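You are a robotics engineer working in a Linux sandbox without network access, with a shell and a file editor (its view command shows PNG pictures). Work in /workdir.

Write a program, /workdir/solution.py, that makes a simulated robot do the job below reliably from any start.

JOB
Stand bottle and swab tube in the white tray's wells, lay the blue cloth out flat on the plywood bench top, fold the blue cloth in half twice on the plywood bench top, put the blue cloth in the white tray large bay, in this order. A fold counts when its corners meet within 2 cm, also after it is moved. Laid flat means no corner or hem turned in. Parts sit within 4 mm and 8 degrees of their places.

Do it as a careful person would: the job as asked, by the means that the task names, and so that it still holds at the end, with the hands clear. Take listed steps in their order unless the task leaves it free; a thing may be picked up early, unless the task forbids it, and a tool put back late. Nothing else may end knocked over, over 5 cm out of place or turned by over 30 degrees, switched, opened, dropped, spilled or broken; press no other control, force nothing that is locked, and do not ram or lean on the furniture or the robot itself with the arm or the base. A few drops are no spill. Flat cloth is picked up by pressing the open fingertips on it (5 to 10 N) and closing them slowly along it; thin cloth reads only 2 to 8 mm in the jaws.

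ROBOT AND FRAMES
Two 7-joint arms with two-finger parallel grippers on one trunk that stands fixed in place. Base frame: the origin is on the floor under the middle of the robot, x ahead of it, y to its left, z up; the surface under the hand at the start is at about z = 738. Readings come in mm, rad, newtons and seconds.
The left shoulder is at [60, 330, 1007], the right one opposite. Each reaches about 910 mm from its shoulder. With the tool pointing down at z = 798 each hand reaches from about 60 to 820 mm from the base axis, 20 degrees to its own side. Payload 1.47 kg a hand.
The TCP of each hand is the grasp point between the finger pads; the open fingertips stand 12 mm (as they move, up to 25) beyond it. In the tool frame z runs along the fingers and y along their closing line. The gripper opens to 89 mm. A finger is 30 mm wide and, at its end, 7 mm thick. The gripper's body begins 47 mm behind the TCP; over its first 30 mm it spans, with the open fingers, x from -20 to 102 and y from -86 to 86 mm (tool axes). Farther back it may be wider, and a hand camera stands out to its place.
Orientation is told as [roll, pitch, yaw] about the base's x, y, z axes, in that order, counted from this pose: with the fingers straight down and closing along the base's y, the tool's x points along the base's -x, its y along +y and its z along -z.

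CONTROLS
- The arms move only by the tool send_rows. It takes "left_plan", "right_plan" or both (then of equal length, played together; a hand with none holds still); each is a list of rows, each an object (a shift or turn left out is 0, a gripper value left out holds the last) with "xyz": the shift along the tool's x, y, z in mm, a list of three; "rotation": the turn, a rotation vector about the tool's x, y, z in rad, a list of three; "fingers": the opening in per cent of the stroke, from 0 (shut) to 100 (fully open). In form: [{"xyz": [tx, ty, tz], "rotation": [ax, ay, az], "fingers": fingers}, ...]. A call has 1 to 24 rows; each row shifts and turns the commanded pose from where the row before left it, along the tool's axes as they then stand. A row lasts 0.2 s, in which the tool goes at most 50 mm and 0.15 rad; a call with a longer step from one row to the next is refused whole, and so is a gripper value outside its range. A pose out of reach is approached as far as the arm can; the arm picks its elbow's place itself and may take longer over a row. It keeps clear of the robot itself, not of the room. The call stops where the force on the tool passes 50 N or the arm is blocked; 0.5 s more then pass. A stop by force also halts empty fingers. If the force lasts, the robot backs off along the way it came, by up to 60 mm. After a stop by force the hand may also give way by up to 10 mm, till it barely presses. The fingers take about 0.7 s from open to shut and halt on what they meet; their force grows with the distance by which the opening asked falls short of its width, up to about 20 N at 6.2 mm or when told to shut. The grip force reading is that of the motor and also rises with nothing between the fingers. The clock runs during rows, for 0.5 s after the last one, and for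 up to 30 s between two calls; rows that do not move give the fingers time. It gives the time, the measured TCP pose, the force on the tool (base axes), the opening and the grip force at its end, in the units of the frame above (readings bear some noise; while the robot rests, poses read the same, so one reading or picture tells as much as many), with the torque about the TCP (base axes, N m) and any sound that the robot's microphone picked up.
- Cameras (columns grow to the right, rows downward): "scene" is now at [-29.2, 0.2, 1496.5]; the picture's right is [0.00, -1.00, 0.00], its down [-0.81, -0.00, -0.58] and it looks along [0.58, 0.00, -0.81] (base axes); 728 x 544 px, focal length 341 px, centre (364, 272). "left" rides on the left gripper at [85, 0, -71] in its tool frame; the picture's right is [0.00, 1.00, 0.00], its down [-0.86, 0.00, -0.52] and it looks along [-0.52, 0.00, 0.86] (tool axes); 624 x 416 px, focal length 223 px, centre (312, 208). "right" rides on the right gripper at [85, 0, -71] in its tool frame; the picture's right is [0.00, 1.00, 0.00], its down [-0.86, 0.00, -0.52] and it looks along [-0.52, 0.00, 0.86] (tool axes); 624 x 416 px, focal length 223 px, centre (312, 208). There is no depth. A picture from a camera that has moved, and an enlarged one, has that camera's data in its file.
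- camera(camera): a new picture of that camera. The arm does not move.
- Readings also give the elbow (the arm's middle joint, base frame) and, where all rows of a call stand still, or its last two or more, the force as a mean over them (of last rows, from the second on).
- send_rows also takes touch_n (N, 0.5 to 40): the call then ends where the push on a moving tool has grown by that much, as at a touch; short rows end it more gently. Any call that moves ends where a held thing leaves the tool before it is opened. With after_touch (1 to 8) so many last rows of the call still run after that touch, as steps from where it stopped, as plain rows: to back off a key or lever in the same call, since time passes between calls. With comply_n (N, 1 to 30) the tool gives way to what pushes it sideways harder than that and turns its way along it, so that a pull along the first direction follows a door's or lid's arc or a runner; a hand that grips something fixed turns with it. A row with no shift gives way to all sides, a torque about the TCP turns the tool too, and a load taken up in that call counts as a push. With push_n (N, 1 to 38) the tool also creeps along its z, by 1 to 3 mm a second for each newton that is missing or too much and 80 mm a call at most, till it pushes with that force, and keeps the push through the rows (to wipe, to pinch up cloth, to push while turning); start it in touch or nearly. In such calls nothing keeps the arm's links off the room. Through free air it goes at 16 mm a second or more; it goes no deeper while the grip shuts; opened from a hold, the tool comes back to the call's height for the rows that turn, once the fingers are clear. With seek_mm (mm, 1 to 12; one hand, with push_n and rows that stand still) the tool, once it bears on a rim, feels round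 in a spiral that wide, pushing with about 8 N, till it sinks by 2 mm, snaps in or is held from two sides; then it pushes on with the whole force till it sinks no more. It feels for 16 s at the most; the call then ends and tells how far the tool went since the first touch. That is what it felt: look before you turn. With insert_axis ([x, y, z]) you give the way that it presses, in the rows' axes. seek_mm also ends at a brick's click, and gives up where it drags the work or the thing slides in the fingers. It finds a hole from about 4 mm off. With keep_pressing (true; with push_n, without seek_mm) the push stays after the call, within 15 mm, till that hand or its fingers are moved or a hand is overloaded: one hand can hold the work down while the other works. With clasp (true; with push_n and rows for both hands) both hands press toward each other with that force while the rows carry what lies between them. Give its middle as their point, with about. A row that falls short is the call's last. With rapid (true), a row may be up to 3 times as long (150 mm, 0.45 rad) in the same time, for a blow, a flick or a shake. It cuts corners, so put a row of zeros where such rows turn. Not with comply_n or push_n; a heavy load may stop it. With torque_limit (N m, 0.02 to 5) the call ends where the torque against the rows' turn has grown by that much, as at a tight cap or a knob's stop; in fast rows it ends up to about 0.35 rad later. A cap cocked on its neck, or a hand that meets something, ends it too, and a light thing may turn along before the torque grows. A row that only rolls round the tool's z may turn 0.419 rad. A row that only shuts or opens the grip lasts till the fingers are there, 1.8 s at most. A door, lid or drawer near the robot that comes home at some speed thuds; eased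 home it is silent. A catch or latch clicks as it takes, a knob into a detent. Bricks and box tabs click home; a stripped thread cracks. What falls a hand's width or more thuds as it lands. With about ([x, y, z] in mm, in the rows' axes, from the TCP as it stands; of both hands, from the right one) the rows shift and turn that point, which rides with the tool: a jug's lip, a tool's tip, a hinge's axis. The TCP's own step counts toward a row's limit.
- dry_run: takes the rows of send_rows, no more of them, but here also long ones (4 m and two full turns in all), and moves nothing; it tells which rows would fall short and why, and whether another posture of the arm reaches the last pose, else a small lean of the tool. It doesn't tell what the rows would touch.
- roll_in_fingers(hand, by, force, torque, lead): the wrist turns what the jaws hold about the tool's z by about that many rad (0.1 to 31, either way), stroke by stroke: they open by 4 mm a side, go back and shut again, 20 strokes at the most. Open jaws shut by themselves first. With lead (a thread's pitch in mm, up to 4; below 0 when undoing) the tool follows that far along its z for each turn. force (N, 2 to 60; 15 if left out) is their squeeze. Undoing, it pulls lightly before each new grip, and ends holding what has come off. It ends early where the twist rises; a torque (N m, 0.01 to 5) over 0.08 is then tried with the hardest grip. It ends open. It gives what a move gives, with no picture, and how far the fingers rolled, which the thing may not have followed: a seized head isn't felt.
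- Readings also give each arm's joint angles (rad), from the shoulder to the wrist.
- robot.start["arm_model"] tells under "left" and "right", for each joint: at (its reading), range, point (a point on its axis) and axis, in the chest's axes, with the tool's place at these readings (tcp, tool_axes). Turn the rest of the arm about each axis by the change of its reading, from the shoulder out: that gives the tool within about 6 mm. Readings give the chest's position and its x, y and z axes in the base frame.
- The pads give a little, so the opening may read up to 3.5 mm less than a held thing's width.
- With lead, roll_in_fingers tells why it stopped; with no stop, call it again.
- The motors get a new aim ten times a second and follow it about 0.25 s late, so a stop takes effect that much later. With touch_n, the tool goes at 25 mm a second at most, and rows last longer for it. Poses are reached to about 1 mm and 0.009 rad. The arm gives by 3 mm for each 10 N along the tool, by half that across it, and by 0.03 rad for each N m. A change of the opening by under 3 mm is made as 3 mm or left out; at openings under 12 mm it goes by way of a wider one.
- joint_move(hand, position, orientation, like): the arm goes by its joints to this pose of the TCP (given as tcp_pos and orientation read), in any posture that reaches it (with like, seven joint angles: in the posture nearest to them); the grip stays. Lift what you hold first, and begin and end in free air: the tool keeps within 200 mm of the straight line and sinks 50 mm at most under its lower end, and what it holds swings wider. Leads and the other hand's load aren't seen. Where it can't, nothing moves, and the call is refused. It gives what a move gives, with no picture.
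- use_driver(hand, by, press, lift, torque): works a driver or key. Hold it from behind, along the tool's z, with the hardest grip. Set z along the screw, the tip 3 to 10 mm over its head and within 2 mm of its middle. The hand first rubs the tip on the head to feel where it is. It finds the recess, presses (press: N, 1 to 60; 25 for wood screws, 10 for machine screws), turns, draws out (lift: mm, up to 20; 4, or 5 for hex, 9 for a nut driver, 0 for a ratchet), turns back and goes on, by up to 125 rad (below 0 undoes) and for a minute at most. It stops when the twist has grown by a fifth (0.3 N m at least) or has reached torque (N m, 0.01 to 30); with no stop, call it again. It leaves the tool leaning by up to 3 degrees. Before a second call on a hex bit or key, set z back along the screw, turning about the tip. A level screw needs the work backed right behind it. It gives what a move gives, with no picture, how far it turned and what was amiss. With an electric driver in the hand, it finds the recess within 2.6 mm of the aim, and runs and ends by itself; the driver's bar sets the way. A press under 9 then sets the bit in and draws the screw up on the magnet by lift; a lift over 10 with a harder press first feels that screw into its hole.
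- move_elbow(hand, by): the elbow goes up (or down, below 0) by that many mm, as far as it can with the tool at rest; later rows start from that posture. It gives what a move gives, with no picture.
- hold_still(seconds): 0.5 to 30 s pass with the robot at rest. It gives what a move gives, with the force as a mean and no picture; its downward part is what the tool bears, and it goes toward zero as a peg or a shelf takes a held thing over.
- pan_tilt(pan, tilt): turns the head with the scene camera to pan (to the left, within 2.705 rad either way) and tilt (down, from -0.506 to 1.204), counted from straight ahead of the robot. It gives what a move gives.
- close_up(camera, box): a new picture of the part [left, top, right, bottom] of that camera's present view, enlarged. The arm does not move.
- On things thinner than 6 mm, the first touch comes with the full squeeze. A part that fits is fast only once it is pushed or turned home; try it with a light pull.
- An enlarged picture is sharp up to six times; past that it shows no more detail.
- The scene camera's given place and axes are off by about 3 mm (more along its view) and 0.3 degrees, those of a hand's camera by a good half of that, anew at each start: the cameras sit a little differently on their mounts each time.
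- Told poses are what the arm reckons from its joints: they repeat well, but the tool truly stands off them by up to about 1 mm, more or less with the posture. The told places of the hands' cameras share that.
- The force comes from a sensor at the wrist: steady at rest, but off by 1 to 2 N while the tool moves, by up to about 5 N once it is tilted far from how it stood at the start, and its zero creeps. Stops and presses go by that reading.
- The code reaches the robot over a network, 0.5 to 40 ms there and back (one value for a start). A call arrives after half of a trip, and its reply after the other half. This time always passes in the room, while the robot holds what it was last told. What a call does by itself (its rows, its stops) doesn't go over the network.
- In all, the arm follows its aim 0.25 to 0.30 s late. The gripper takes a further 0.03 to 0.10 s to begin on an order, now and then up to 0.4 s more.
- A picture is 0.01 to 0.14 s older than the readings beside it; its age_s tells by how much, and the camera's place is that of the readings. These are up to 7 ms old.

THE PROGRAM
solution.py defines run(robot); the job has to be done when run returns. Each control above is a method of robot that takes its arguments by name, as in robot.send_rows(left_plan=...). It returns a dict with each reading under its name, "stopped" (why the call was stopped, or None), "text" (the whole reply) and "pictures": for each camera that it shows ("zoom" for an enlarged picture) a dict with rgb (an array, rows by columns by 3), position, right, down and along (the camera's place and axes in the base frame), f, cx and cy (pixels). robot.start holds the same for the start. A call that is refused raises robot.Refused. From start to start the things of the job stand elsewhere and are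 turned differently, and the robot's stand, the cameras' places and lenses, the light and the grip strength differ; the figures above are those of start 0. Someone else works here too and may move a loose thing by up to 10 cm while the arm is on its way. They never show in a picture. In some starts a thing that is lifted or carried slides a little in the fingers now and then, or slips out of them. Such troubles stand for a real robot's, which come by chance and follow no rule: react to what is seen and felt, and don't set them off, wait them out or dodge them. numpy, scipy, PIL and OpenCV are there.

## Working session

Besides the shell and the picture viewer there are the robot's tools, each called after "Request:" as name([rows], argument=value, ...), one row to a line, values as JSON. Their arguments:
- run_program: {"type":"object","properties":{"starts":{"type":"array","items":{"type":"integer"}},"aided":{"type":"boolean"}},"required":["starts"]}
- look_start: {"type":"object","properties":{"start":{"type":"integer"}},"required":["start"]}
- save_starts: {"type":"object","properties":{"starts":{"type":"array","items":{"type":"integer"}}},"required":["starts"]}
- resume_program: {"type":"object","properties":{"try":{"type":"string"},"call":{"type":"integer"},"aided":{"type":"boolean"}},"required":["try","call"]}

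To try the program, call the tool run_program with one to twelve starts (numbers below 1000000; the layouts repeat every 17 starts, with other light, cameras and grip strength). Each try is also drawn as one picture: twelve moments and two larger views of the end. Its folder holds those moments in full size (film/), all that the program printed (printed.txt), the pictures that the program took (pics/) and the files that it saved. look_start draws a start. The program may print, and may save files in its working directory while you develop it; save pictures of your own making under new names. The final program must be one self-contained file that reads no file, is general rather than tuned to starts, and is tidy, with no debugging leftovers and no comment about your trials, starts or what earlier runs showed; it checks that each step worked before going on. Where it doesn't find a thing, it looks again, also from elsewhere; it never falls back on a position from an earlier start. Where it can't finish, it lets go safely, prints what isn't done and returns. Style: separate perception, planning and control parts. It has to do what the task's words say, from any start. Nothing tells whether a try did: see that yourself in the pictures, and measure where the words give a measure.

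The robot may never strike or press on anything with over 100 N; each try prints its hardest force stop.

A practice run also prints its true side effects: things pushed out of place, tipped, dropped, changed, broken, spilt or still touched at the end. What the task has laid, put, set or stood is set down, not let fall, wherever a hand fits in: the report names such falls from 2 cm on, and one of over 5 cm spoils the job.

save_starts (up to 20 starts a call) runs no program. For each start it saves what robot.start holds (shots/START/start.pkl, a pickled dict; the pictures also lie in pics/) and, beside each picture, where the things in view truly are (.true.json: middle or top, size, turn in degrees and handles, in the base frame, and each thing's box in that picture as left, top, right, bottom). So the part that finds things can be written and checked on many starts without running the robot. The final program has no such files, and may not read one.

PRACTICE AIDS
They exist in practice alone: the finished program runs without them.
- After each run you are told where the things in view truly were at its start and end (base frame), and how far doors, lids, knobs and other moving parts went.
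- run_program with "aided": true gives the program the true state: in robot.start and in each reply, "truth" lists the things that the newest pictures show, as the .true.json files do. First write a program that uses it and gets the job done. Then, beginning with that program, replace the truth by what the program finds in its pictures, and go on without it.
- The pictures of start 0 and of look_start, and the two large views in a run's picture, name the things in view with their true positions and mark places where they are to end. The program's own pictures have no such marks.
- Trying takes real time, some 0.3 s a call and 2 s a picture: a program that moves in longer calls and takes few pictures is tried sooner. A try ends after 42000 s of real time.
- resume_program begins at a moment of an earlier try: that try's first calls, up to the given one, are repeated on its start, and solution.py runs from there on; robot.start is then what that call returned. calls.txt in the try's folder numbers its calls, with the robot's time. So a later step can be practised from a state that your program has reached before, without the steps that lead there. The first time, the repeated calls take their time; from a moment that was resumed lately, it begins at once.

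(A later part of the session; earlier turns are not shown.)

View /workdir/tmp/a.png

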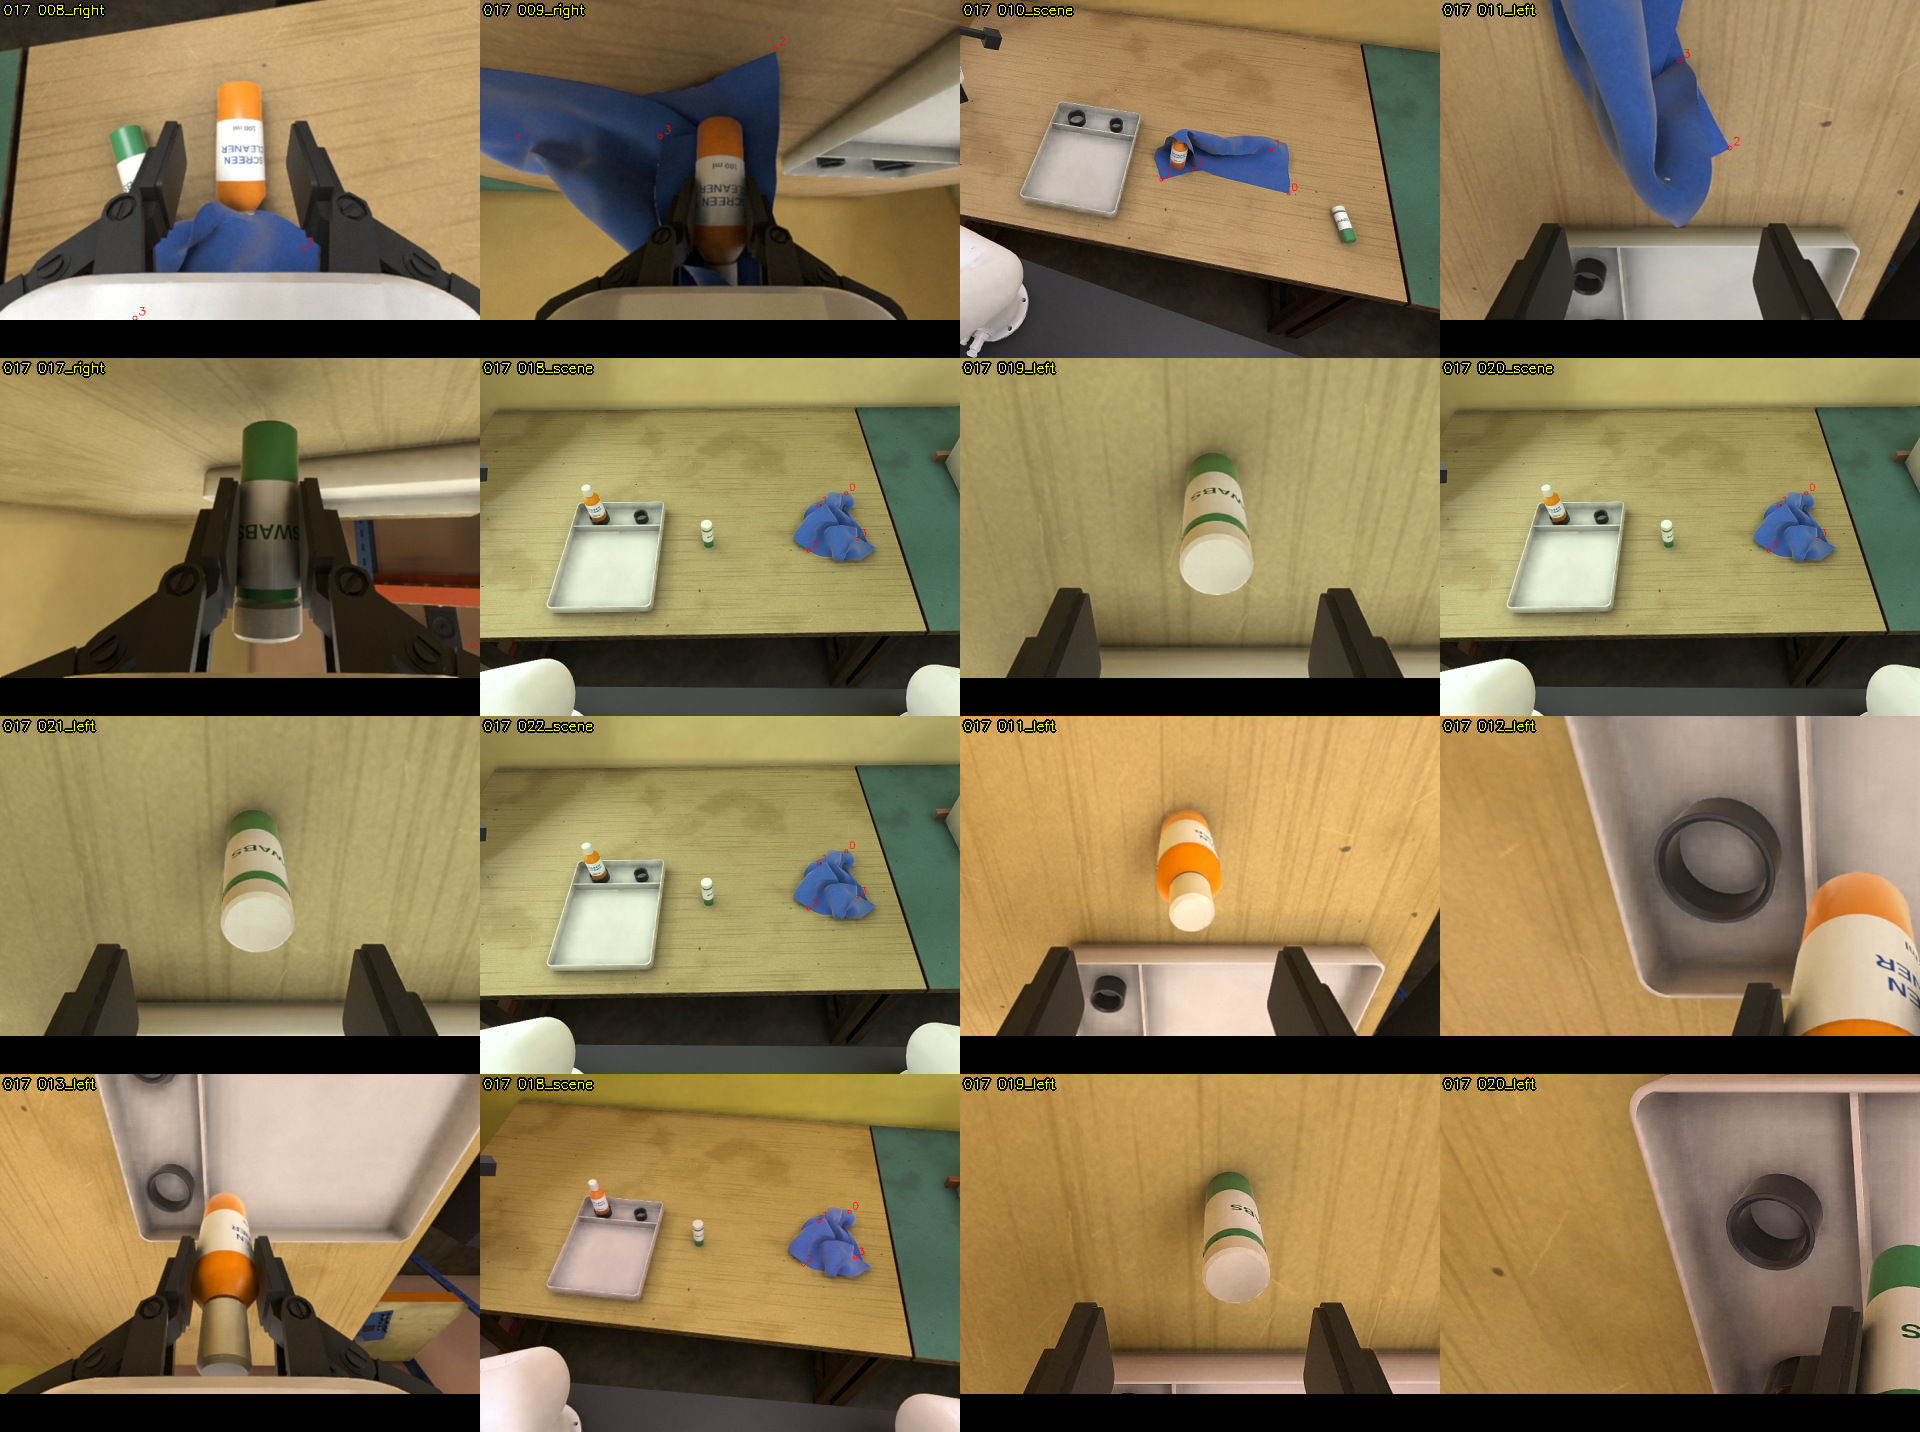

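```bash
cd /workdir && ls . src dev tmp && wc -l src/* && cat src/a_geometry.py src/b_perception.py
```

```text
.:
__pycache__
dev
pics
runs
shots
solution.py
src
start0
tmp

dev:
base.py
base2.py
data.py
e1.py
e10.py
e11.py
e2.py
e3.py
e4.py
e5.py
e6.py
e7.py
e8.py
e9.py
kin.py
lib.py
mk.sh
model0.py
mont.py
view.py
x1.py
x2.py

src:
a_geometry.py
b_perception.py
c_arm.py
d_plan_items.py
e_control.py
f_job_items.py
z_dev.py

tmp:
a.png
b.png
col.py
k1.py
m0.png
m1.png
o1
o2
prof.py
t1.py
t2.py
t3.py
  107 src/a_geometry.py
  417 src/b_perception.py
   97 src/c_arm.py
   61 src/d_plan_items.py
  161 src/e_control.py
  235 src/f_job_items.py
   39 src/z_dev.py
 1117 total
"""Stands a bottle and a swab tube in a tray's wells, then spreads, folds and stows a cloth.

Parts: geometry, perception, planning, control, and the job that strings them together.
Lengths are in mm, angles in rad, places in the robot's base frame.
"""
import itertools
from collections import namedtuple

import cv2
import numpy as np
from scipy.optimize import least_squares, minimize
from scipy.spatial.transform import Rotation

# ======================================================================================
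# Geometry
# ======================================================================================

UP = np.array([0.0, 0.0, 1.0])
AHEAD = np.array([1.0, 0.0, 0.0])
SIDE = {'left': 1, 'right': -1}
TOOL_AT_ZERO = np.diag([-1.0, 1.0, -1.0])
STROKE = 89.0
FINGER_HALF_WIDTH = 15.0

Pose = namedtuple('Pose', 'p R')


class Failure(Exception):
    """A step that cannot be done."""


def norm(v):
    return float(np.linalg.norm(v))


def unit(v):
    return np.asarray(v, float) / max(norm(v), 1e-9)


def level(v):
    """The horizontal unit vector along v."""
    return unit([v[0], v[1], 0.0])


def left_of(v):
    return np.array([-v[1], v[0], 0.0])


def heading(angle):
    return np.array([np.cos(angle), np.sin(angle), 0.0])


def bearing(v):
    return float(np.arctan2(v[1], v[0]))


def wrap(angle):
    return (angle + np.pi) % (2 * np.pi) - np.pi


def at_height(p, z):
    return np.array([p[0], p[1], z], float)


def apart(a, b):
    """The horizontal distance between two points."""
    return float(np.hypot(a[0] - b[0], a[1] - b[1]))


def turn(vector):
    return cv2.Rodrigues(np.asarray(vector, float))[0]


def turn_vector(R):
    return Rotation.from_matrix(R).as_rotvec()


def tool_axes(along, camera_side):
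    """Tool axes with the fingers pointing `along` and the camera toward `camera_side`."""
    z = unit(along)
    x = unit(camera_side - z * (camera_side @ z))
    return np.column_stack([x, np.cross(z, x), z])


def shifted(pose, shift):
    return Pose(pose.p + shift, pose.R)


def between(a, b, count):
    """`count` evenly spaced poses from after a up to b."""
    vector = turn_vector(a.R.T @ b.R)
    return [Pose(a.p + (b.p - a.p) * s, a.R @ turn(vector * s)) for s in np.arange(1, count + 1) / count]


def steps_between(a, b, step, angle):
    return max(1, int(np.ceil(max(norm(b.p - a.p) / step, norm(turn_vector(a.R.T @ b.R)) / angle))))


def fingertip(opening):
    """How far the fingertips stand beyond the TCP at an opening."""
    return float(np.interp(opening, [0, 20, 40, 62, 89], [25.3, 26.0, 24.7, 21.2, 12.8]))


def finger_depth(R, opening):
    """How far the lowest edge of the fingers lies under the TCP."""
    return -R[2, 2] * fingertip(opening) + FINGER_HALF_WIDTH * abs(R[2, 0])


# ======================================================================================
# Perception
# ======================================================================================

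# What the things look like, at their nominal size. An item is a stack of bands
# (from, to, radius at both ends, colour), foot first.
Kind = namedtuple('Kind', 'name colour length radius bands well_side well_radius side_grip top_grip')
BOTTLE = Kind('bottle', 'orange', 119.0, 18.2,
              ((0, 29, 18, 18, 'orange'), (29, 73, 18.2, 18.2, 'white'), (73, 83, 18, 18, 'orange'),
               (83, 93, 18, 10.5, 'orange'), (93, 119, 10, 10, 'white')), 1, 21.8, 70.0, 84.0)
TUBE = Kind('swab tube', 'green', 80.0, 12.5,
            ((0, 24.5, 12, 12, 'green'), (24.5, 63.5, 12.5, 12.5, 'white'), (63.5, 67.5, 12, 12, 'green'),
             (67.5, 80, 12.9, 12.9, 'white')), -1, 17.0, 53.0, 63.0)
TRAY_LENGTH, TRAY_WIDTH, TRAY_HEIGHT, TRAY_FLOOR = 300.0, 222.0, 29.0, 4.0
WELL_AHEAD, WELL_ASIDE, WELL_TOP, WELL_WALL, BAY_BEHIND = 110.0, 51.0, 24.0, 2.8, 37.0
NOMINAL_TABLE = 738.0

Item = namedtuple('Item', 'foot axis scale score')
CIRCLE = np.array([heading(a) for a in np.linspace(0, 2 * np.pi, 24, endpoint=False)])


class Tray(namedtuple('Tray', 'centre ahead scale')):
    """The tray; `ahead` points from its large bay toward its wells."""

    def place(self, ahead, aside):
        return self.centre + self.scale * (ahead * self.ahead + aside * left_of(self.ahead))

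    def well(self, kind):
        return self.place(WELL_AHEAD, WELL_ASIDE * kind.well_side)

    def bay(self):
        return self.place(-BAY_BEHIND, 0)

    def outline(self):
        return np.array([self.place(a * (TRAY_LENGTH / 2 - 12) + 12 * c[0], b * (TRAY_WIDTH / 2 - 12) + 12 * c[1])
                         for a, b in itertools.product((-1, 1), repeat=2) for c in CIRCLE[::2]])

    def distance(self, p):
        """How far a point lies outside the tray, seen from above; below zero inside."""
        d = np.asarray(p) - self.centre
        out = np.abs([d @ self.ahead, d @ left_of(self.ahead)]) - self.scale * np.array([TRAY_LENGTH, TRAY_WIDTH]) / 2
        return norm(np.maximum(out, 0)) + min(out.max(), 0)


class Bench(namedtuple('Bench', 'corner ahead')):
    """The plywood top, by its front right corner and the direction away from its front edge."""

    def place(self, ahead, left):
        return self.corner + ahead * self.ahead + left * left_of(self.ahead)

    def coordinates(self, p):
        d = np.asarray(p) - self.corner
        return d @ self.ahead, d @ left_of(self.ahead)


def ramp(value, width):
    return np.clip(value / width, -1, 1)


class View:
    """A picture with its camera, and how much each pixel speaks for (+1) or against (-1) a colour."""

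    def __init__(self, picture, correction=(0, 0, 0)):
        self.position = np.array(picture['position'], float) + correction
        self.axes = np.array([picture['right'], picture['down'], picture['along']], float)
        self.focal = float(picture['f'])
        self.centre = np.array([picture['cx'], picture['cy']]) - 0.5
        self.rgb = cv2.GaussianBlur(np.asarray(picture['rgb'], np.float32), (0, 0), 0.8)
        self.size = np.array(self.rgb.shape[1::-1])
        log = np.log(self.rgb + 8)
        self.red, self.blue = log[..., 0] - log[..., 1], log[..., 2] - log[..., 1]
        self.light = log.max(axis=2)
        self.hidden = np.zeros(self.light.shape, bool)
        self.sample_wood(np.s_[:, :])

    def hide_gripper(self, tool):
        """Leaves the hand's own black fingers and white body out of all evidence."""
        body, fingers = np.zeros((2,) + self.light.shape, np.uint8)
        def box(front, half, ends):
            return self.project(tool.p + np.array(list(itertools.product((-20, front), (-half, half), ends))) @ tool.R.T)
        paint(body, box(24, 90, (-90, -44)), 1)
        paint(fingers, box(19, 90, (-50, 30)), 1)
        black = (self.light < self.wood[2] - 0.55) & (np.abs(self.red - 0.1) < 0.27) & (self.blue < 0.12)
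        self.hidden = cv2.dilate(body | (fingers & black), disc(3)) > 0
        self.sample_wood(np.s_[:, :])

    def sample_wood(self, region):
        """Takes the plywood's colour in a region as the reference for all other colours."""
        red, blue, light = self.red[region], self.blue[region], self.light[region]
        warm = (red - blue > 0.25) & (red > -0.05) & (light > np.log(70)) & ~self.hidden[region]
        if warm.sum() > 0.05 * warm.size > 0:
            self.wood = [float(np.median(channel[warm])) for channel in (red, blue, light)]
        elif not hasattr(self, 'wood'):
            self.wood = [0.2, -0.4, 5.0]

    def evidence(self, colour, region=np.s_[:, :]):
        red, blue, light = self.red[region], self.blue[region], self.light[region]
        wood_red, wood_blue, wood_light = self.wood
        if colour == 'blue':
            value = np.minimum(ramp(blue - red - 0.2, 0.15), ramp(blue - 0.08, 0.08))
        elif colour == 'orange':
            value = ramp(red - wood_red + 0.35 * np.maximum(wood_blue - blue, 0) - 0.17, 0.08)
        elif colour == 'green':
            value = np.minimum(ramp(wood_red - red - 0.36, 0.12), ramp(-0.05 - blue, 0.08))
        elif colour == 'white':
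            warmth = wood_red - wood_blue
            value = np.minimum.reduce([ramp(0.68 * warmth - (red - blue), 0.12 * warmth), ramp(red + 0.16, 0.06),
                                       ramp(0.16 - blue, 0.08), ramp(light - wood_light + 0.8, 0.2)])
        elif colour == 'dark':
            value = ramp(wood_light - light - 0.75, 0.25)
        else:
            value = np.minimum.reduce([ramp(0.2 - np.abs(red - wood_red), 0.05),
                                       ramp(0.35 - np.abs(blue - wood_blue), 0.1), ramp(light - wood_light + 0.6, 0.1)])
        return np.where(self.hidden[region], 0, value).astype(np.float32)

    def project(self, points):
        d = (np.asarray(points) - self.position) @ self.axes.T
        return self.centre + self.focal * d[..., :2] / np.maximum(d[..., 2:], 1)

    def ground(self, pixels, z):
        """Where the rays through these pixels meet the level z."""
        d = (np.asarray(pixels, float) - self.centre) / self.focal
        rays = d @ self.axes[:2] + self.axes[2]
        return self.position + rays * (z - self.position[2]) / np.minimum(rays[..., 2:], -1e-3)

    def region(self, points):
        """The part of the picture that holds these points, as slices."""
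        pixels = self.project(points)
        low = np.clip(np.floor(pixels.min(axis=0)), 0, self.size - 2).astype(int)
        high = np.clip(np.ceil(pixels.max(axis=0)), low + 2, self.size).astype(int)
        return np.s_[low[1]:high[1], low[0]:high[0]]

    def sample(self, image, points):
        """An image's values where a two-dimensional array of points is seen; zero out of view."""
        return cv2.remap(image, self.project(points).astype(np.float32), None, cv2.INTER_LINEAR)


def cube(centre, half):
    return np.asarray(centre) + half * np.array(list(itertools.product((-1, 1), repeat=3)))


class Plan:
    """A level grid, to see pictures as from above."""

    def __init__(self, low, high, z, cell):
        self.low, self.z, self.cell = np.array(low[:2], float), z, cell
        counts = np.round((np.array(high[:2]) - self.low) / cell).astype(int) + 1
        self.points = self.place(np.stack(np.meshgrid(*map(np.arange, counts)), axis=-1))

    def place(self, cells):
        xy = self.low + self.cell * np.asarray(cells, float)
        return np.concatenate([xy, np.full(xy.shape[:-1] + (1,), self.z)], axis=-1)

    def fill(self, polygon):
        image = np.zeros(self.points.shape[:2], np.uint8)
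        cells = (np.asarray(polygon)[:, :2] - self.low) / self.cell
        cv2.fillPoly(image, [np.round(cells * 16).astype(np.int32)], 1, shift=4)
        return image


def blobs(mask, smallest):
    """The outlines of a mask's blobs, largest first."""
    contours = cv2.findContours(mask.astype(np.uint8), cv2.RETR_EXTERNAL, cv2.CHAIN_APPROX_NONE)[0]
    return [c[:, 0] for c in sorted(contours, key=cv2.contourArea, reverse=True) if cv2.contourArea(c) >= smallest]


def disc(size):
    return cv2.getStructuringElement(cv2.MORPH_ELLIPSE, (size, size))


def paint(image, pixels, value):
    """Fills the convex hull of these pixels."""
    hull = cv2.convexHull(np.round(np.clip(pixels, -2e4, 2e4) * 16).astype(np.int32))
    cv2.fillConvexPoly(image, hull, value, shift=4)


def climb(score, start, steps, rounds=2):
    """The parameters near `start` with the highest score."""
    best = np.array(start, float)
    for count in range(rounds):
        simplex = np.vstack([np.zeros(len(best)), np.eye(len(best))]) * (-0.5) ** count
        result = minimize(lambda x: -score(best + x * steps), simplex[0], method='Nelder-Mead',
                          options={'initial_simplex': simplex, 'xatol': 0.03, 'fatol': 1e-3, 'maxfev': 130})
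        best = best + result.x * steps
    return best, -result.fun


class ItemMatcher:
    """Scores poses of a bottle or tube by how well its bands cover the colours in a picture."""

    def __init__(self, view, kind, near, reach):
        self.view, self.kind = view, kind
        region = view.region(cube(near, reach))
        view.sample_wood(region)
        self.origin = np.array([region[1].start, region[0].start])
        colour, white = view.evidence(kind.colour, region), view.evidence('white', region)
        seen = view.evidence('blue', region) < 0
        self.gain = np.stack([0 * colour, colour * seen, 0.6 * white * seen,
                              -np.maximum(colour, 0), -0.3 * np.maximum(white, 0)]).reshape(5, -1)
        self.labels = np.zeros(colour.shape, np.uint8)

    def draw(self, foot, axis, scale):
        """Labels the bands 1 and 2, and a rim round them 3 and 4."""
        across = unit(np.cross(axis, UP if abs(axis[2]) < 0.7 else AHEAD))
        circle = CIRCLE[:, :2] @ np.array([across, np.cross(axis, across)])
        eye = (self.view.position - foot) @ axis / scale
        bands = sorted(self.kind.bands, key=lambda band: -max(band[0] - eye, eye - band[1]))
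        self.labels[:] = 0
        for grow, offset in ((4, 2), (0, 0)):
            for start, end, first, second, colour in bands:
                points = np.vstack([axis * (start - grow) + circle * (first + grow),
                                    axis * (end + grow) + circle * (second + grow)])
                paint(self.labels, self.view.project(foot + scale * points) - self.origin,
                      offset + (2 if colour == 'white' else 1))
        return self.labels

    def score(self, foot, axis, scale):
        labels = self.draw(foot, axis, scale).ravel()
        covered = np.flatnonzero(labels)
        pixels_per_mm = self.view.focal / max((self.near - self.view.position) @ self.view.axes[2], 40)
        area = 2 * self.kind.radius * self.kind.length * pixels_per_mm ** 2
        return float(self.gain[labels[covered], covered].sum()) / area - 8 * max(abs(scale - 1) - 0.03, 0)

    def fit(self, pose, start, steps, rounds=2):
        """Fits the parameters of pose(*parameters) -> foot, axis, scale; scores by the share that agrees."""
        foot, axis, _ = pose(*start)
        self.near = foot + axis * self.kind.length / 2
        best, _ = climb(lambda x: self.score(*pose(*x)), start, np.array(steps), rounds)
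        labels = self.draw(*pose(*best)).ravel()
        covered = np.flatnonzero(labels)
        possible = np.sum(labels == 1) + 0.6 * np.sum(labels == 2)
        return Item(*pose(*best), float(self.gain[labels[covered], covered].sum()) / max(possible, 50))

    def lying(self, middle, direction, floor, rounds=2):
        def pose(x, y, angle, scale):
            axis = heading(angle)
            return np.array([x, y, floor + self.kind.radius]) - axis * self.kind.length * scale / 2, axis, scale
        return self.fit(pose, [middle[0], middle[1], direction, 1], [5, 5, 0.15, 0.03], rounds)

    def standing(self, foot, scale, rounds=2):
        return self.fit(lambda x, y: (np.array([x, y, foot[2]]), UP, scale), foot[:2], [4, 4], rounds)

    def held(self, item, tool):
        """An item between the pads can only shift and swing in their plane."""
        def pose(across, along, swing):
            rotation = turn(tool.R[:, 1] * swing)
            foot = tool.p + rotation @ (item.foot - tool.p) + tool.R @ [across, 0, along]
            return foot, rotation @ item.axis, item.scale
        return self.fit(pose, [0, 0, 0], [3, 3, 0.08], 3)


def middle_of(item, kind):
    return item.foot + item.axis * kind.length * item.scale / 2


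def is_upright(item):
    return item.axis[2] > 0.7


def find_item(view, kind, table, tray, allowed, scale=1.0):
    """The bottle or tube, lying or standing, wherever allowed(point) holds; None if not seen."""
    view.sample_wood(np.s_[:, :])
    mask = cv2.morphologyEx((view.evidence(kind.colour) > 0).astype(np.uint8), cv2.MORPH_OPEN, disc(3))
    spots = []
    for outline in blobs(mask, 8):
        points = view.ground(outline, table + kind.radius)
        area = cv2.contourArea(points[:, :2].astype(np.float32))
        if 60 < area < 12 * kind.radius * kind.length and allowed(points.mean(axis=0)):
            spots.append((area, outline.mean(axis=0)))
    found = []
    for _, pixel in sorted(spots, key=lambda spot: -spot[0])[:4]:
        spot = view.ground(pixel, table + kind.radius)
        floor = table + (TRAY_FLOOR if tray.distance(spot) < 0 else 0)
        matcher = ItemMatcher(view, kind, spot + UP * 30, kind.length)
        matcher.near = spot
        first_band = kind.bands[0][1] / 2
        angle = max(np.arange(0, 2 * np.pi, 0.3), key=lambda a: matcher.score(spot - heading(a) * first_band, heading(a), 1))
        found.append(matcher.lying(spot + heading(angle) * (kind.length / 2 - first_band), angle, floor, 1))
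        feet = [at_height(view.ground(pixel, floor + height), floor) for height in np.arange(10, kind.length, 9)]
        found.append(matcher.standing(max(feet, key=lambda foot: matcher.score(foot, UP, scale)), scale, 1))
    best = max(found, key=lambda item: item.score, default=None)
    return best if best and best.score > 0.3 else None


def refine_item(view, kind, item):
    """The item's place from a picture that shows it near where it is expected; None if it is not there."""
    middle = middle_of(item, kind)
    matcher = ItemMatcher(view, kind, middle, 0.5 * kind.length + 25)
    if is_upright(item):
        better = matcher.standing(item.foot, item.scale, 3)
    else:
        better = matcher.lying(middle, bearing(item.axis), item.foot[2] - kind.radius, 3)
    return better if better.score > 0.3 and apart(middle_of(better, kind), middle) < 25 else None


def find_tray(view, table):
    """The white tray, by its outline and the dark wells at one end; None if not seen."""
    view.sample_wood(np.s_[:, :])
    plan = Plan((150, -450), (1000, 800), table + TRAY_HEIGHT / 2, 2.0)
    filled = np.maximum(view.evidence('white'), view.evidence('blue'))
    mask = cv2.morphologyEx((view.sample(view.evidence('white'), plan.points) > 0).astype(np.uint8),
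                            cv2.MORPH_CLOSE, disc(5))
    best, best_score = None, 0.6
    for outline in blobs(mask, 3000)[:4]:
        centre, size, degrees = cv2.minAreaRect(outline)
        if not (260 < max(size) * plan.cell < 400 and 180 < min(size) * plan.cell < 300):
            continue
        centre, angle = plan.place(centre), np.radians(degrees) + (np.pi / 2 if size[0] < size[1] else 0)
        region = view.region(cube(centre, 210) * [1, 1, 0] + UP * table)
        view.sample_wood(region)
        gain = np.maximum(view.evidence('white', region), np.minimum(filled[region], 0))
        image = np.zeros(gain.shape, np.uint8)

        def tray_at(x, y, direction, scale):
            return Tray(np.array([x, y, table]), heading(direction), scale)

        def score(parameters):
            outline = tray_at(*parameters).outline()
            image[:] = 0
            paint(image, view.project(np.vstack([outline + UP * 6, outline + UP * TRAY_HEIGHT]))
                  - [region[1].start, region[0].start], 1)
            return float(gain[image > 0].sum())

        area = max(1.0, cv2.contourArea(cv2.convexHull(view.project(tray_at(*centre[:2], angle, 1).outline()).astype(np.float32))))
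        (x, y, angle, scale), value = climb(lambda p: score(p) / area, [*centre[:2], angle, 1], np.array([5, 5, 0.04, 0.03]))
        around = Tray(np.array([x, y, table]), heading(angle), 1.2 * scale).outline()
        on_wood = np.mean(view.sample(view.red - view.blue, around[None]) > 0.2) > 0.5
        if value > best_score and 0.88 < scale < 1.12 and on_wood:
            def darkness(tray):
                rings = [tray.well(kind) + CIRCLE * kind.well_radius * share + UP * 14
                         for kind in (BOTTLE, TUBE) for share in (0.8, 1.0, 1.2)]
                return -view.sample(view.light, np.array(rings)).mean()
            best = max((tray_at(x, y, a, scale) for a in (angle, angle + np.pi)), key=darkness)
            best_score = value
    return best


def find_well(view, kind, guess, scale):
    """The middle of an empty well near a guess, by the edges of its dark ring; None if not there."""
    fine = np.array([heading(a) for a in np.linspace(0, 2 * np.pi, 72, endpoint=False)])
    toward_eye = fine @ level(view.position - guess) > 0
    outer_z, inner_z = np.where(toward_eye, TRAY_FLOOR, WELL_TOP), np.full(72, WELL_TOP)

    def contrasts(centres, size):
        radius = kind.well_radius * size
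        def light(r, z):
            return view.sample(view.light, centres[:, None] + fine * r + UP * z[:, None])
        outer = light(radius + 1.2, outer_z) - light(radius - 1.2, outer_z)
        inner = light(radius - WELL_WALL - 1.2, inner_z) - light(radius - WELL_WALL + 1.2, inner_z)
        return np.clip(np.hstack([outer, inner[:, toward_eye]]), -0.35, 0.35)

    grid = Plan(guess - 16, guess + 16, guess[2], 1.0).points.reshape(-1, 3)
    start = grid[np.argmax(contrasts(grid, scale).mean(axis=1))]
    (x, y, size), _ = climb(lambda p: 10 * contrasts(np.array([[p[0], p[1], guess[2]]]), p[2]).mean(),
                            [*start[:2], scale], np.array([0.7, 0.7, 0.03]))
    centre = np.array([x, y, guess[2]])
    return centre if np.mean(contrasts(centre[None], size) > 0.04) > 0.6 and abs(size - scale) < 0.1 else None


def find_bench(view, table, tray):
    """The plywood top, by its front edge and its right edge; None if not seen."""
    plan = Plan((100, -800), (900, 500), table, 2.0)
    view.sample_wood(view.region(cube(tray.centre, 330) * [1, 1, 0] + UP * table))
    mask = cv2.morphologyEx((view.sample(view.evidence('wood'), plan.points) > 0).astype(np.uint8), cv2.MORPH_OPEN, disc(3))
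    outlines = blobs(cv2.morphologyEx(mask, cv2.MORPH_CLOSE, disc(3)), 20000)
    if not outlines:
        return None
    points = plan.place(outlines[0])

    def best_line(points, normals):
        """The line that most points lie on, among those that have the top on their inner side."""
        options = []
        for normal in normals:
            offsets = points @ normal
            outer = np.sort(offsets[offsets < offsets.min() + 120])
            counts = np.searchsorted(outer, outer + 4) - np.arange(len(outer))
            options.append((counts.max(), outer[counts.argmax()] + 2, normal))
        return max(options, key=lambda option: option[0])

    inner = points[(points[:, 0] > 110) & (points[:, 0] < 890) & (np.abs(points[:, 1] + 150) < 640)]
    count, front, ahead = best_line(inner, [heading(a) for a in np.arange(-0.5, 0.5, 0.004)])
    other_count, right, left = best_line(inner, [left_of(ahead)])
    return Bench(ahead * front + left * right + UP * table, ahead) if min(count, other_count) > 40 else None


def fingertip_error(view, tool):
    """How far the camera truly sits from its told place, judged by the shut fingertips; None if unclear."""
    across, along = np.meshgrid(np.arange(-16, 16.01, 0.1), np.arange(-10, 14.01, 0.1))
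    tip = tool.p + tool.R @ [FINGER_HALF_WIDTH, 0, fingertip(0)]
    light = view.sample(view.light, tip + across[..., None] * view.axes[0] + along[..., None] * view.axes[1])
    black = light < (np.percentile(light, 10) + np.percentile(light[:30], 50)) / 2
    rows = np.flatnonzero(black.sum(axis=1) > 60)
    if not len(rows) or not 30 < rows[0] < 170:
        return None
    band = black[rows[0] + 10:rows[0] + 60]
    sideways = np.median([(across[0, row][0] + across[0, row][-1]) / 2 for row in band if row.any()])
    error = -sideways * view.axes[0] - along[rows[0], 0] * view.axes[1]
    return error if norm(error) < 7 else None


def free_spot(view, bench, wish, clearance):
    """The point of bare plywood nearest to `wish` that has this much room round it."""
    plan = Plan(wish - 300, wish + 300, bench.corner[2], 4.0)
    view.sample_wood(view.region(plan.points[::20, ::20].reshape(-1, 3)))
    bare = cv2.morphologyEx((view.sample(view.evidence('wood'), plan.points) > 0).astype(np.uint8), cv2.MORPH_CLOSE, disc(3))
    bare[np.minimum(*bench.coordinates(plan.points)) < 0] = 0
    room = cv2.distanceTransform(bare, cv2.DIST_L2, 5) * plan.cell
    cost = np.linalg.norm(plan.points - wish, axis=2) + 20 * np.maximum(clearance - room, 0)
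    return plan.points[np.unravel_index(cost.argmin(), cost.shape)]


def cloth_near(view, point, reach):
    """Whether blue cloth shows within reach of a point."""
    rings = np.array([point + CIRCLE * r for r in np.linspace(0, reach, 6)])
    return np.mean(view.sample(view.evidence('blue'), rings) > 0.5) > 0.03
```

```bash
cd /workdir && cat src/c_arm.py src/d_plan_items.py src/e_control.py
```

```text
# ======================================================================================
# Planning
# ======================================================================================

class ArmModel:
    """Kinematics of one arm: foresees which postures a path of the tool leads through."""

    def __init__(self, hand, model, chest):
        self.side = SIDE[hand]
        self.reference = np.array(model['at'])
        self.low, self.high = np.array(model['range']).T
        self.points = np.array(model['point']) + chest
        self.axes = np.array([unit(a) for a in model['axis']])
        self.cross = [np.cross(np.eye(3), a) for a in self.axes]
        self.cross2 = [k @ k for k in self.cross]
        u, _, vt = np.linalg.svd(np.array(model['tool_axes']).T)
        self.tool = Pose(np.array(model['tcp']) + chest, u @ vt)
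        self.shoulder = self.points[0]

    def forward(self, q):
        """The tool's pose, and a point and the axis of each joint."""
        R, t = np.eye(3), np.zeros(3)
        points, axes = np.empty((7, 3)), np.empty((7, 3))
        for i, angle in enumerate(q - self.reference):
            points[i], axes[i] = R @ self.points[i] + t, R @ self.axes[i]
            R = R + R @ (np.sin(angle) * self.cross[i] + (1 - np.cos(angle)) * self.cross2[i])
            t = points[i] - R @ self.points[i]
        return Pose(R @ self.tool.p + t, R @ self.tool.R), points, axes

    def solve(self, pose, q, like=None, rounds=8):
        """Joint angles for a pose, from q on, and the remaining error in mm."""
        for count in range(rounds):
            tool, points, axes = self.forward(q)
            error = np.r_[(pose.p - tool.p) / 300, cv2.Rodrigues(pose.R @ tool.R.T)[0].ravel()]
            jacobian = np.vstack([np.cross(axes, tool.p - points).T / 300, axes.T])
            inverse = jacobian.T @ np.linalg.inv(jacobian @ jacobian.T + 1e-3 * np.eye(6))
            change = inverse @ error
            if like is not None and count < rounds - 5:
                pull = (like - q) * [0.5, 0.1, 0.5, 0, 0, 0, 0]
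                change += pull - inverse @ (jacobian @ pull)
            largest = np.abs(change).max()
            q = np.clip(q + change / max(1, largest / 0.4), self.low + 0.04, self.high - 0.04)
            if largest < 3e-3:
                break
        return q, norm(error) * 300

    def strain(self, q):
        """Zero for an easy posture; over 1 near a joint's stop, stretched, or with the elbow low or inward."""
        margin = np.minimum(q - self.low, self.high - q)
        margin[3] = min(q[3] - 0.35, self.high[3] - 0.25 - q[3])
        elbow = self.forward(q)[1][3] - self.shoulder
        return float(np.sum(np.maximum(0, 1.3 - margin / 0.25) ** 2) + 3 * max(0, 0.35 - max(q[5], 0))
                     + 0.3 * max(0, abs(q[4]) - 1.3) + max(0, 90 - elbow[2]) / 100
                     + max(0, -self.side * elbow[1] - 0.6 * max(elbow[0], 0) - 60) / 100)

    def track(self, q, poses):
        """The postures at the poses when the tool goes straight through them, and the worst strain."""
        last, postures, worst = self.forward(q)[0], [], 0.0
        for pose in poses:
            for part in between(last, pose, steps_between(last, pose, 90, 0.35)):
                q, error = self.solve(part, q)
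                worst = max(worst, self.strain(q) + (10 + error if error > 2.5 else 0))
            last = pose
            postures.append(q)
        return postures, worst

    def postures(self, pose):
        """The distinct elbow-up postures that reach a pose."""
        wrist = pose.p - 247 * pose.R[:, 2] - self.shoulder
        inward = np.arctan2(-self.side * wrist[1], wrist[0])
        found = []
        for swivel, roll in itertools.product((0.6, -0.3, 1.3), (-2.2, 0, 2.2)):
            like = np.array([inward - swivel, 0.4, swivel, 1.8, 0, 1.2, roll])
            q, error = self.solve(pose, like, like, 25)
            if error < 2 and all(np.abs(q - other).max() > 0.3 for other in found):
                found.append(q)
        return found

    def best_start(self, poses):
        """The posture at the first pose from which the rest is easiest, and that strain."""
        best, least = None, np.inf
        for q in self.postures(poses[0]):
            strain = self.track(q, poses)[1]
            if strain < least - 0.15:
                best, least = q, strain
            if least < 0.15:
                break
        return best, least

    def staging(self, pose, height):
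        """A pose in free air at this height, over the given one and within easy reach."""
        wrist = at_height(pose.p, max(height, pose.p[2])) - 247 * pose.R[:, 2] - self.shoulder
        reach = np.sqrt(max(640 ** 2 - wrist[2] ** 2, 300 ** 2))
        excess = max(0.0, norm(wrist[:2]) - reach)
        return Pose(at_height(pose.p, max(height, pose.p[2])) - level(wrist) * excess, pose.R)


SIDE_GRASP_TILT = np.radians(50)
Uprighting = namedtuple('Uprighting', 'hand grasp spot toward poses')


def side_grasp(kind, item):
    """A grasp of a lying item that leans in from the cap's end, so that it leans down when the item stands."""
    R = tool_axes(-np.cos(SIDE_GRASP_TILT) * UP - np.sin(SIDE_GRASP_TILT) * item.axis, UP)
    floor = item.foot[2] - kind.radius
    point = item.foot + item.axis * kind.side_grip * item.scale
    return Pose(at_height(point, floor + finger_depth(R, 2 * kind.radius) + 2.0), R)


def in_tool(item, tool):
    return item._replace(foot=tool.R.T @ (item.foot - tool.p), axis=tool.R.T @ item.axis)


def in_base(item, tool):
    return item._replace(foot=tool.p + tool.R @ item.foot, axis=tool.R @ item.axis)


def carrying(held, foot, axis, closing):
    """The tool's pose that gives a held item this foot and axis, with the fingers closing along `closing`."""
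    def frame(along, across):
        return np.column_stack([along, across, np.cross(along, across)])
    R = frame(axis, closing) @ frame(unit(held.axis * [1, 0, 1]), np.array([0.0, 1.0, 0.0])).T
    return Pose(foot - R @ held.foot, R)


def uprighting_poses(kind, held, grasp, spot, toward):
    """Low over the bench to a spot, turning the item upright on the way."""
    lifted = shifted(grasp, UP * 36)
    upright = carrying(held, spot + UP * 24, UP, left_of(toward))
    poses = [lifted] + between(lifted, upright, 4)
    for index in (1, 2, 3):
        foot = in_base(held, poses[index]).foot
        poses[index] = shifted(poses[index], UP * max(0, spot[2] + 30 + kind.radius - foot[2]))
    return poses


def plan_uprighting(arms, kind, item, spot, table):
    """Which hand takes a lying item, and toward where it points when it stands the item on the spot."""
    grasp = side_grasp(kind, item)
    held = in_tool(item, grasp)
    options = []
    for hand, swing in itertools.product(('right', 'left'), (0.5, -0.5, 0, 1, -1)):
        arm = arms[hand]
        toward = heading(bearing(spot - arm.shoulder) + swing)
        hover = shifted(grasp, UP * 70)
        poses = [hover, grasp] + uprighting_poses(kind, held, grasp, spot, toward)
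        strain = arm.best_start([arm.staging(hover, table + TRAVEL_HEIGHT)] + poses)[1]
        options.append((strain, Uprighting(hand, grasp, spot, toward, poses)))
        if strain < 0.5:
            break
    strain, plan = min(options, key=lambda option: option[0])
    return plan if strain < 10 else None


def top_grasp(kind, item, camera_side):
    return Pose(item.foot + UP * kind.top_grip * item.scale, tool_axes(-UP, camera_side))


# ======================================================================================
# Control
# ======================================================================================

TRAVEL_HEIGHT = 270.0


class Body:
    """Moves the arms and takes pictures."""

    ROWS_PER_CALL = 24
    EASY = 0.8

    def __init__(self, robot):
        self.robot = robot
        self.readings = robot.start
        chest = np.array(robot.start['chest position'], float)
        self.arms = {hand: ArmModel(hand, robot.start['arm_model'][hand], chest) for hand in SIDE}
        self.table = NOMINAL_TABLE

    def pose(self, hand):
        angles = self.readings[hand + '_orientation']
        return Pose(np.array(self.readings[hand + '_tcp_pos'], float),
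                    Rotation.from_euler('xyz', angles).as_matrix() @ TOOL_AT_ZERO)

    def joints(self, hand):
        return np.array(self.readings[hand + '_joint angles'], float)

    def opening(self, hand):
        return float(self.readings[hand + '_opening'])

    def force(self, hand):
        return np.array(self.readings[hand + '_wrist_force'], float)

    def send(self, plans, **options):
        """Plays rows for one or both hands; returns why they were stopped, or None."""
        for first in range(0, len(next(iter(plans.values()))), self.ROWS_PER_CALL):
            part = {hand + '_plan': rows[first:first + self.ROWS_PER_CALL] for hand, rows in plans.items()}
            self.readings = self.robot.send_rows(**part, **options)
            if self.readings['stopped']:
                return self.readings['stopped']
        return None

    def follow(self, paths, step=45.0, opening=None, settle=0, **options):
        """Leads the hands together through their poses; an opening may be given for each pose."""
        last = {hand: self.pose(hand) for hand in paths}
        plans = {hand: [] for hand in paths}
        length = len(next(iter(paths.values())))
        openings = opening if isinstance(opening, list) else [opening] * length
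        for index in range(length):
            count = max(steps_between(last[hand], paths[hand][index], step, 0.14) for hand in paths)
            for hand in paths:
                for pose in between(last[hand], paths[hand][index], count):
                    before = last[hand]
                    row = {'xyz': (before.R.T @ (pose.p - before.p)).tolist(),
                           'rotation': turn_vector(before.R.T @ pose.R).tolist()}
                    if openings[index] is not None:
                        row['fingers'] = 100 * min(openings[index], STROKE) / STROKE
                    plans[hand].append(row)
                    last[hand] = pose
        return self.send({hand: rows + [{}] * settle for hand, rows in plans.items()}, **options)

    def move(self, hand, *poses, **options):
        return self.follow({hand: list(poses)}, **options)

    def grip(self, hands, opening, **options):
        return self.send({hand: [{'fingers': 100 * opening / STROKE}] for hand in hands}, **options)

    def rise(self, hands, height):
        """Lifts those hands that are lower to this height over the bench."""
        low = [hand for hand in hands if self.pose(hand).p[2] < self.table + height - 15]
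        paths = {}
        for hand in low:
            pose = self.pose(hand)
            paths[hand] = [self.arms[hand].staging(pose, self.table + min(height, 160)),
                           self.arms[hand].staging(pose, self.table + height)]
        if paths:
            self.follow(paths)

    def swing(self, hand, pose, posture):
        """Changes an arm's posture by its joints, high over the bench."""
        self.rise([hand], TRAVEL_HEIGHT)
        angles = Rotation.from_matrix(pose.R @ TOOL_AT_ZERO).as_euler('xyz')
        self.readings = self.robot.joint_move(hand=hand, position=pose.p.tolist(),
                                              orientation=angles.tolist(), like=posture.tolist())

    def prepare(self, hand, poses):
        """Gives the arm a posture from which it can go straight through all these poses."""
        arm = self.arms[hand]
        present = arm.track(self.joints(hand), poses)[1]
        if present > self.EASY:
            stage = arm.staging(poses[0], self.table + TRAVEL_HEIGHT)
            posture, strain = arm.best_start([stage] + poses)
            if strain < present - 0.2:
                self.swing(hand, stage, posture)

    def park(self, *hands):
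        """Takes hands out to the sides, clear of the work and of the head camera's view."""
        paths = {}
        for hand in hands:
            pose = Pose(np.array([330.0, 480.0 * SIDE[hand], self.table + TRAVEL_HEIGHT]),
                        tool_axes(-UP, AHEAD - SIDE[hand] * left_of(AHEAD)))
            if norm(pose.p - self.pose(hand).p) > 30:
                paths[hand] = [pose]
        self.rise(list(paths), TRAVEL_HEIGHT)
        for hand, poses in paths.items():
            self.prepare(hand, poses)
        if paths:
            self.follow(paths)

    def touch_down(self, hand, depth, force=3.0):
        """Lowers a hand gently by up to `depth`; tells whether it met something."""
        stop = self.move(hand, shifted(self.pose(hand), -UP * depth), step=3.0, touch_n=force)
        return stop is not None and not has_slipped(stop)


def has_slipped(stop):
    return stop is not None and 'left the tool' in stop


class Eyes:
    """Takes pictures of given places, with what is known of the cameras' errors taken out."""

    def __init__(self, robot, body):
        self.robot, self.body = robot, body
        self.at_start = {name: View(picture) for name, picture in robot.start['pictures'].items()}
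        self.tool_at_start = {hand: body.pose(hand) for hand in SIDE}
        self.corrections = {name: np.zeros(3) for name in ('scene', 'left', 'right')}

    def box(self, camera, points):
        view = self.at_start[camera]
        if camera in SIDE:
            now, then = self.body.pose(camera), self.tool_at_start[camera]
            points = then.p + (points - now.p) @ now.R @ then.R.T
        pixels = view.project(points)
        middle = (pixels.min(axis=0) + pixels.max(axis=0)) / 2
        share = np.clip((np.ptp(pixels, axis=0) / view.size).max(), 0.2, 1)
        low = np.clip(middle - view.size * share / 2, 0, view.size * (1 - share))
        return [int(v) for v in np.r_[low, low + view.size * share]]

    def look(self, camera, points=None):
        """A view from a camera, enlarged on these points if any are given."""
        if points is None:
            picture = self.robot.camera(camera=camera)['pictures'][camera]
        else:
            picture = self.robot.close_up(camera=camera, box=self.box(camera, np.asarray(points)))['pictures']['zoom']
        if camera not in SIDE:
            return View(picture, self.corrections[camera])
        tool = self.body.pose(camera)
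        view = View(picture, tool.R @ self.corrections[camera])
        view.hide_gripper(tool)
        return view

    def calibrate(self, hand):
        """Corrects a hand camera's place by the shut fingertips, seen against the plywood."""
        tool = self.body.pose(hand)
        error = fingertip_error(self.look(hand, cube(tool.p + tool.R[:, 2] * 20, 40)), tool)
        if error is not None:
            self.corrections[hand] += tool.R.T @ error
```

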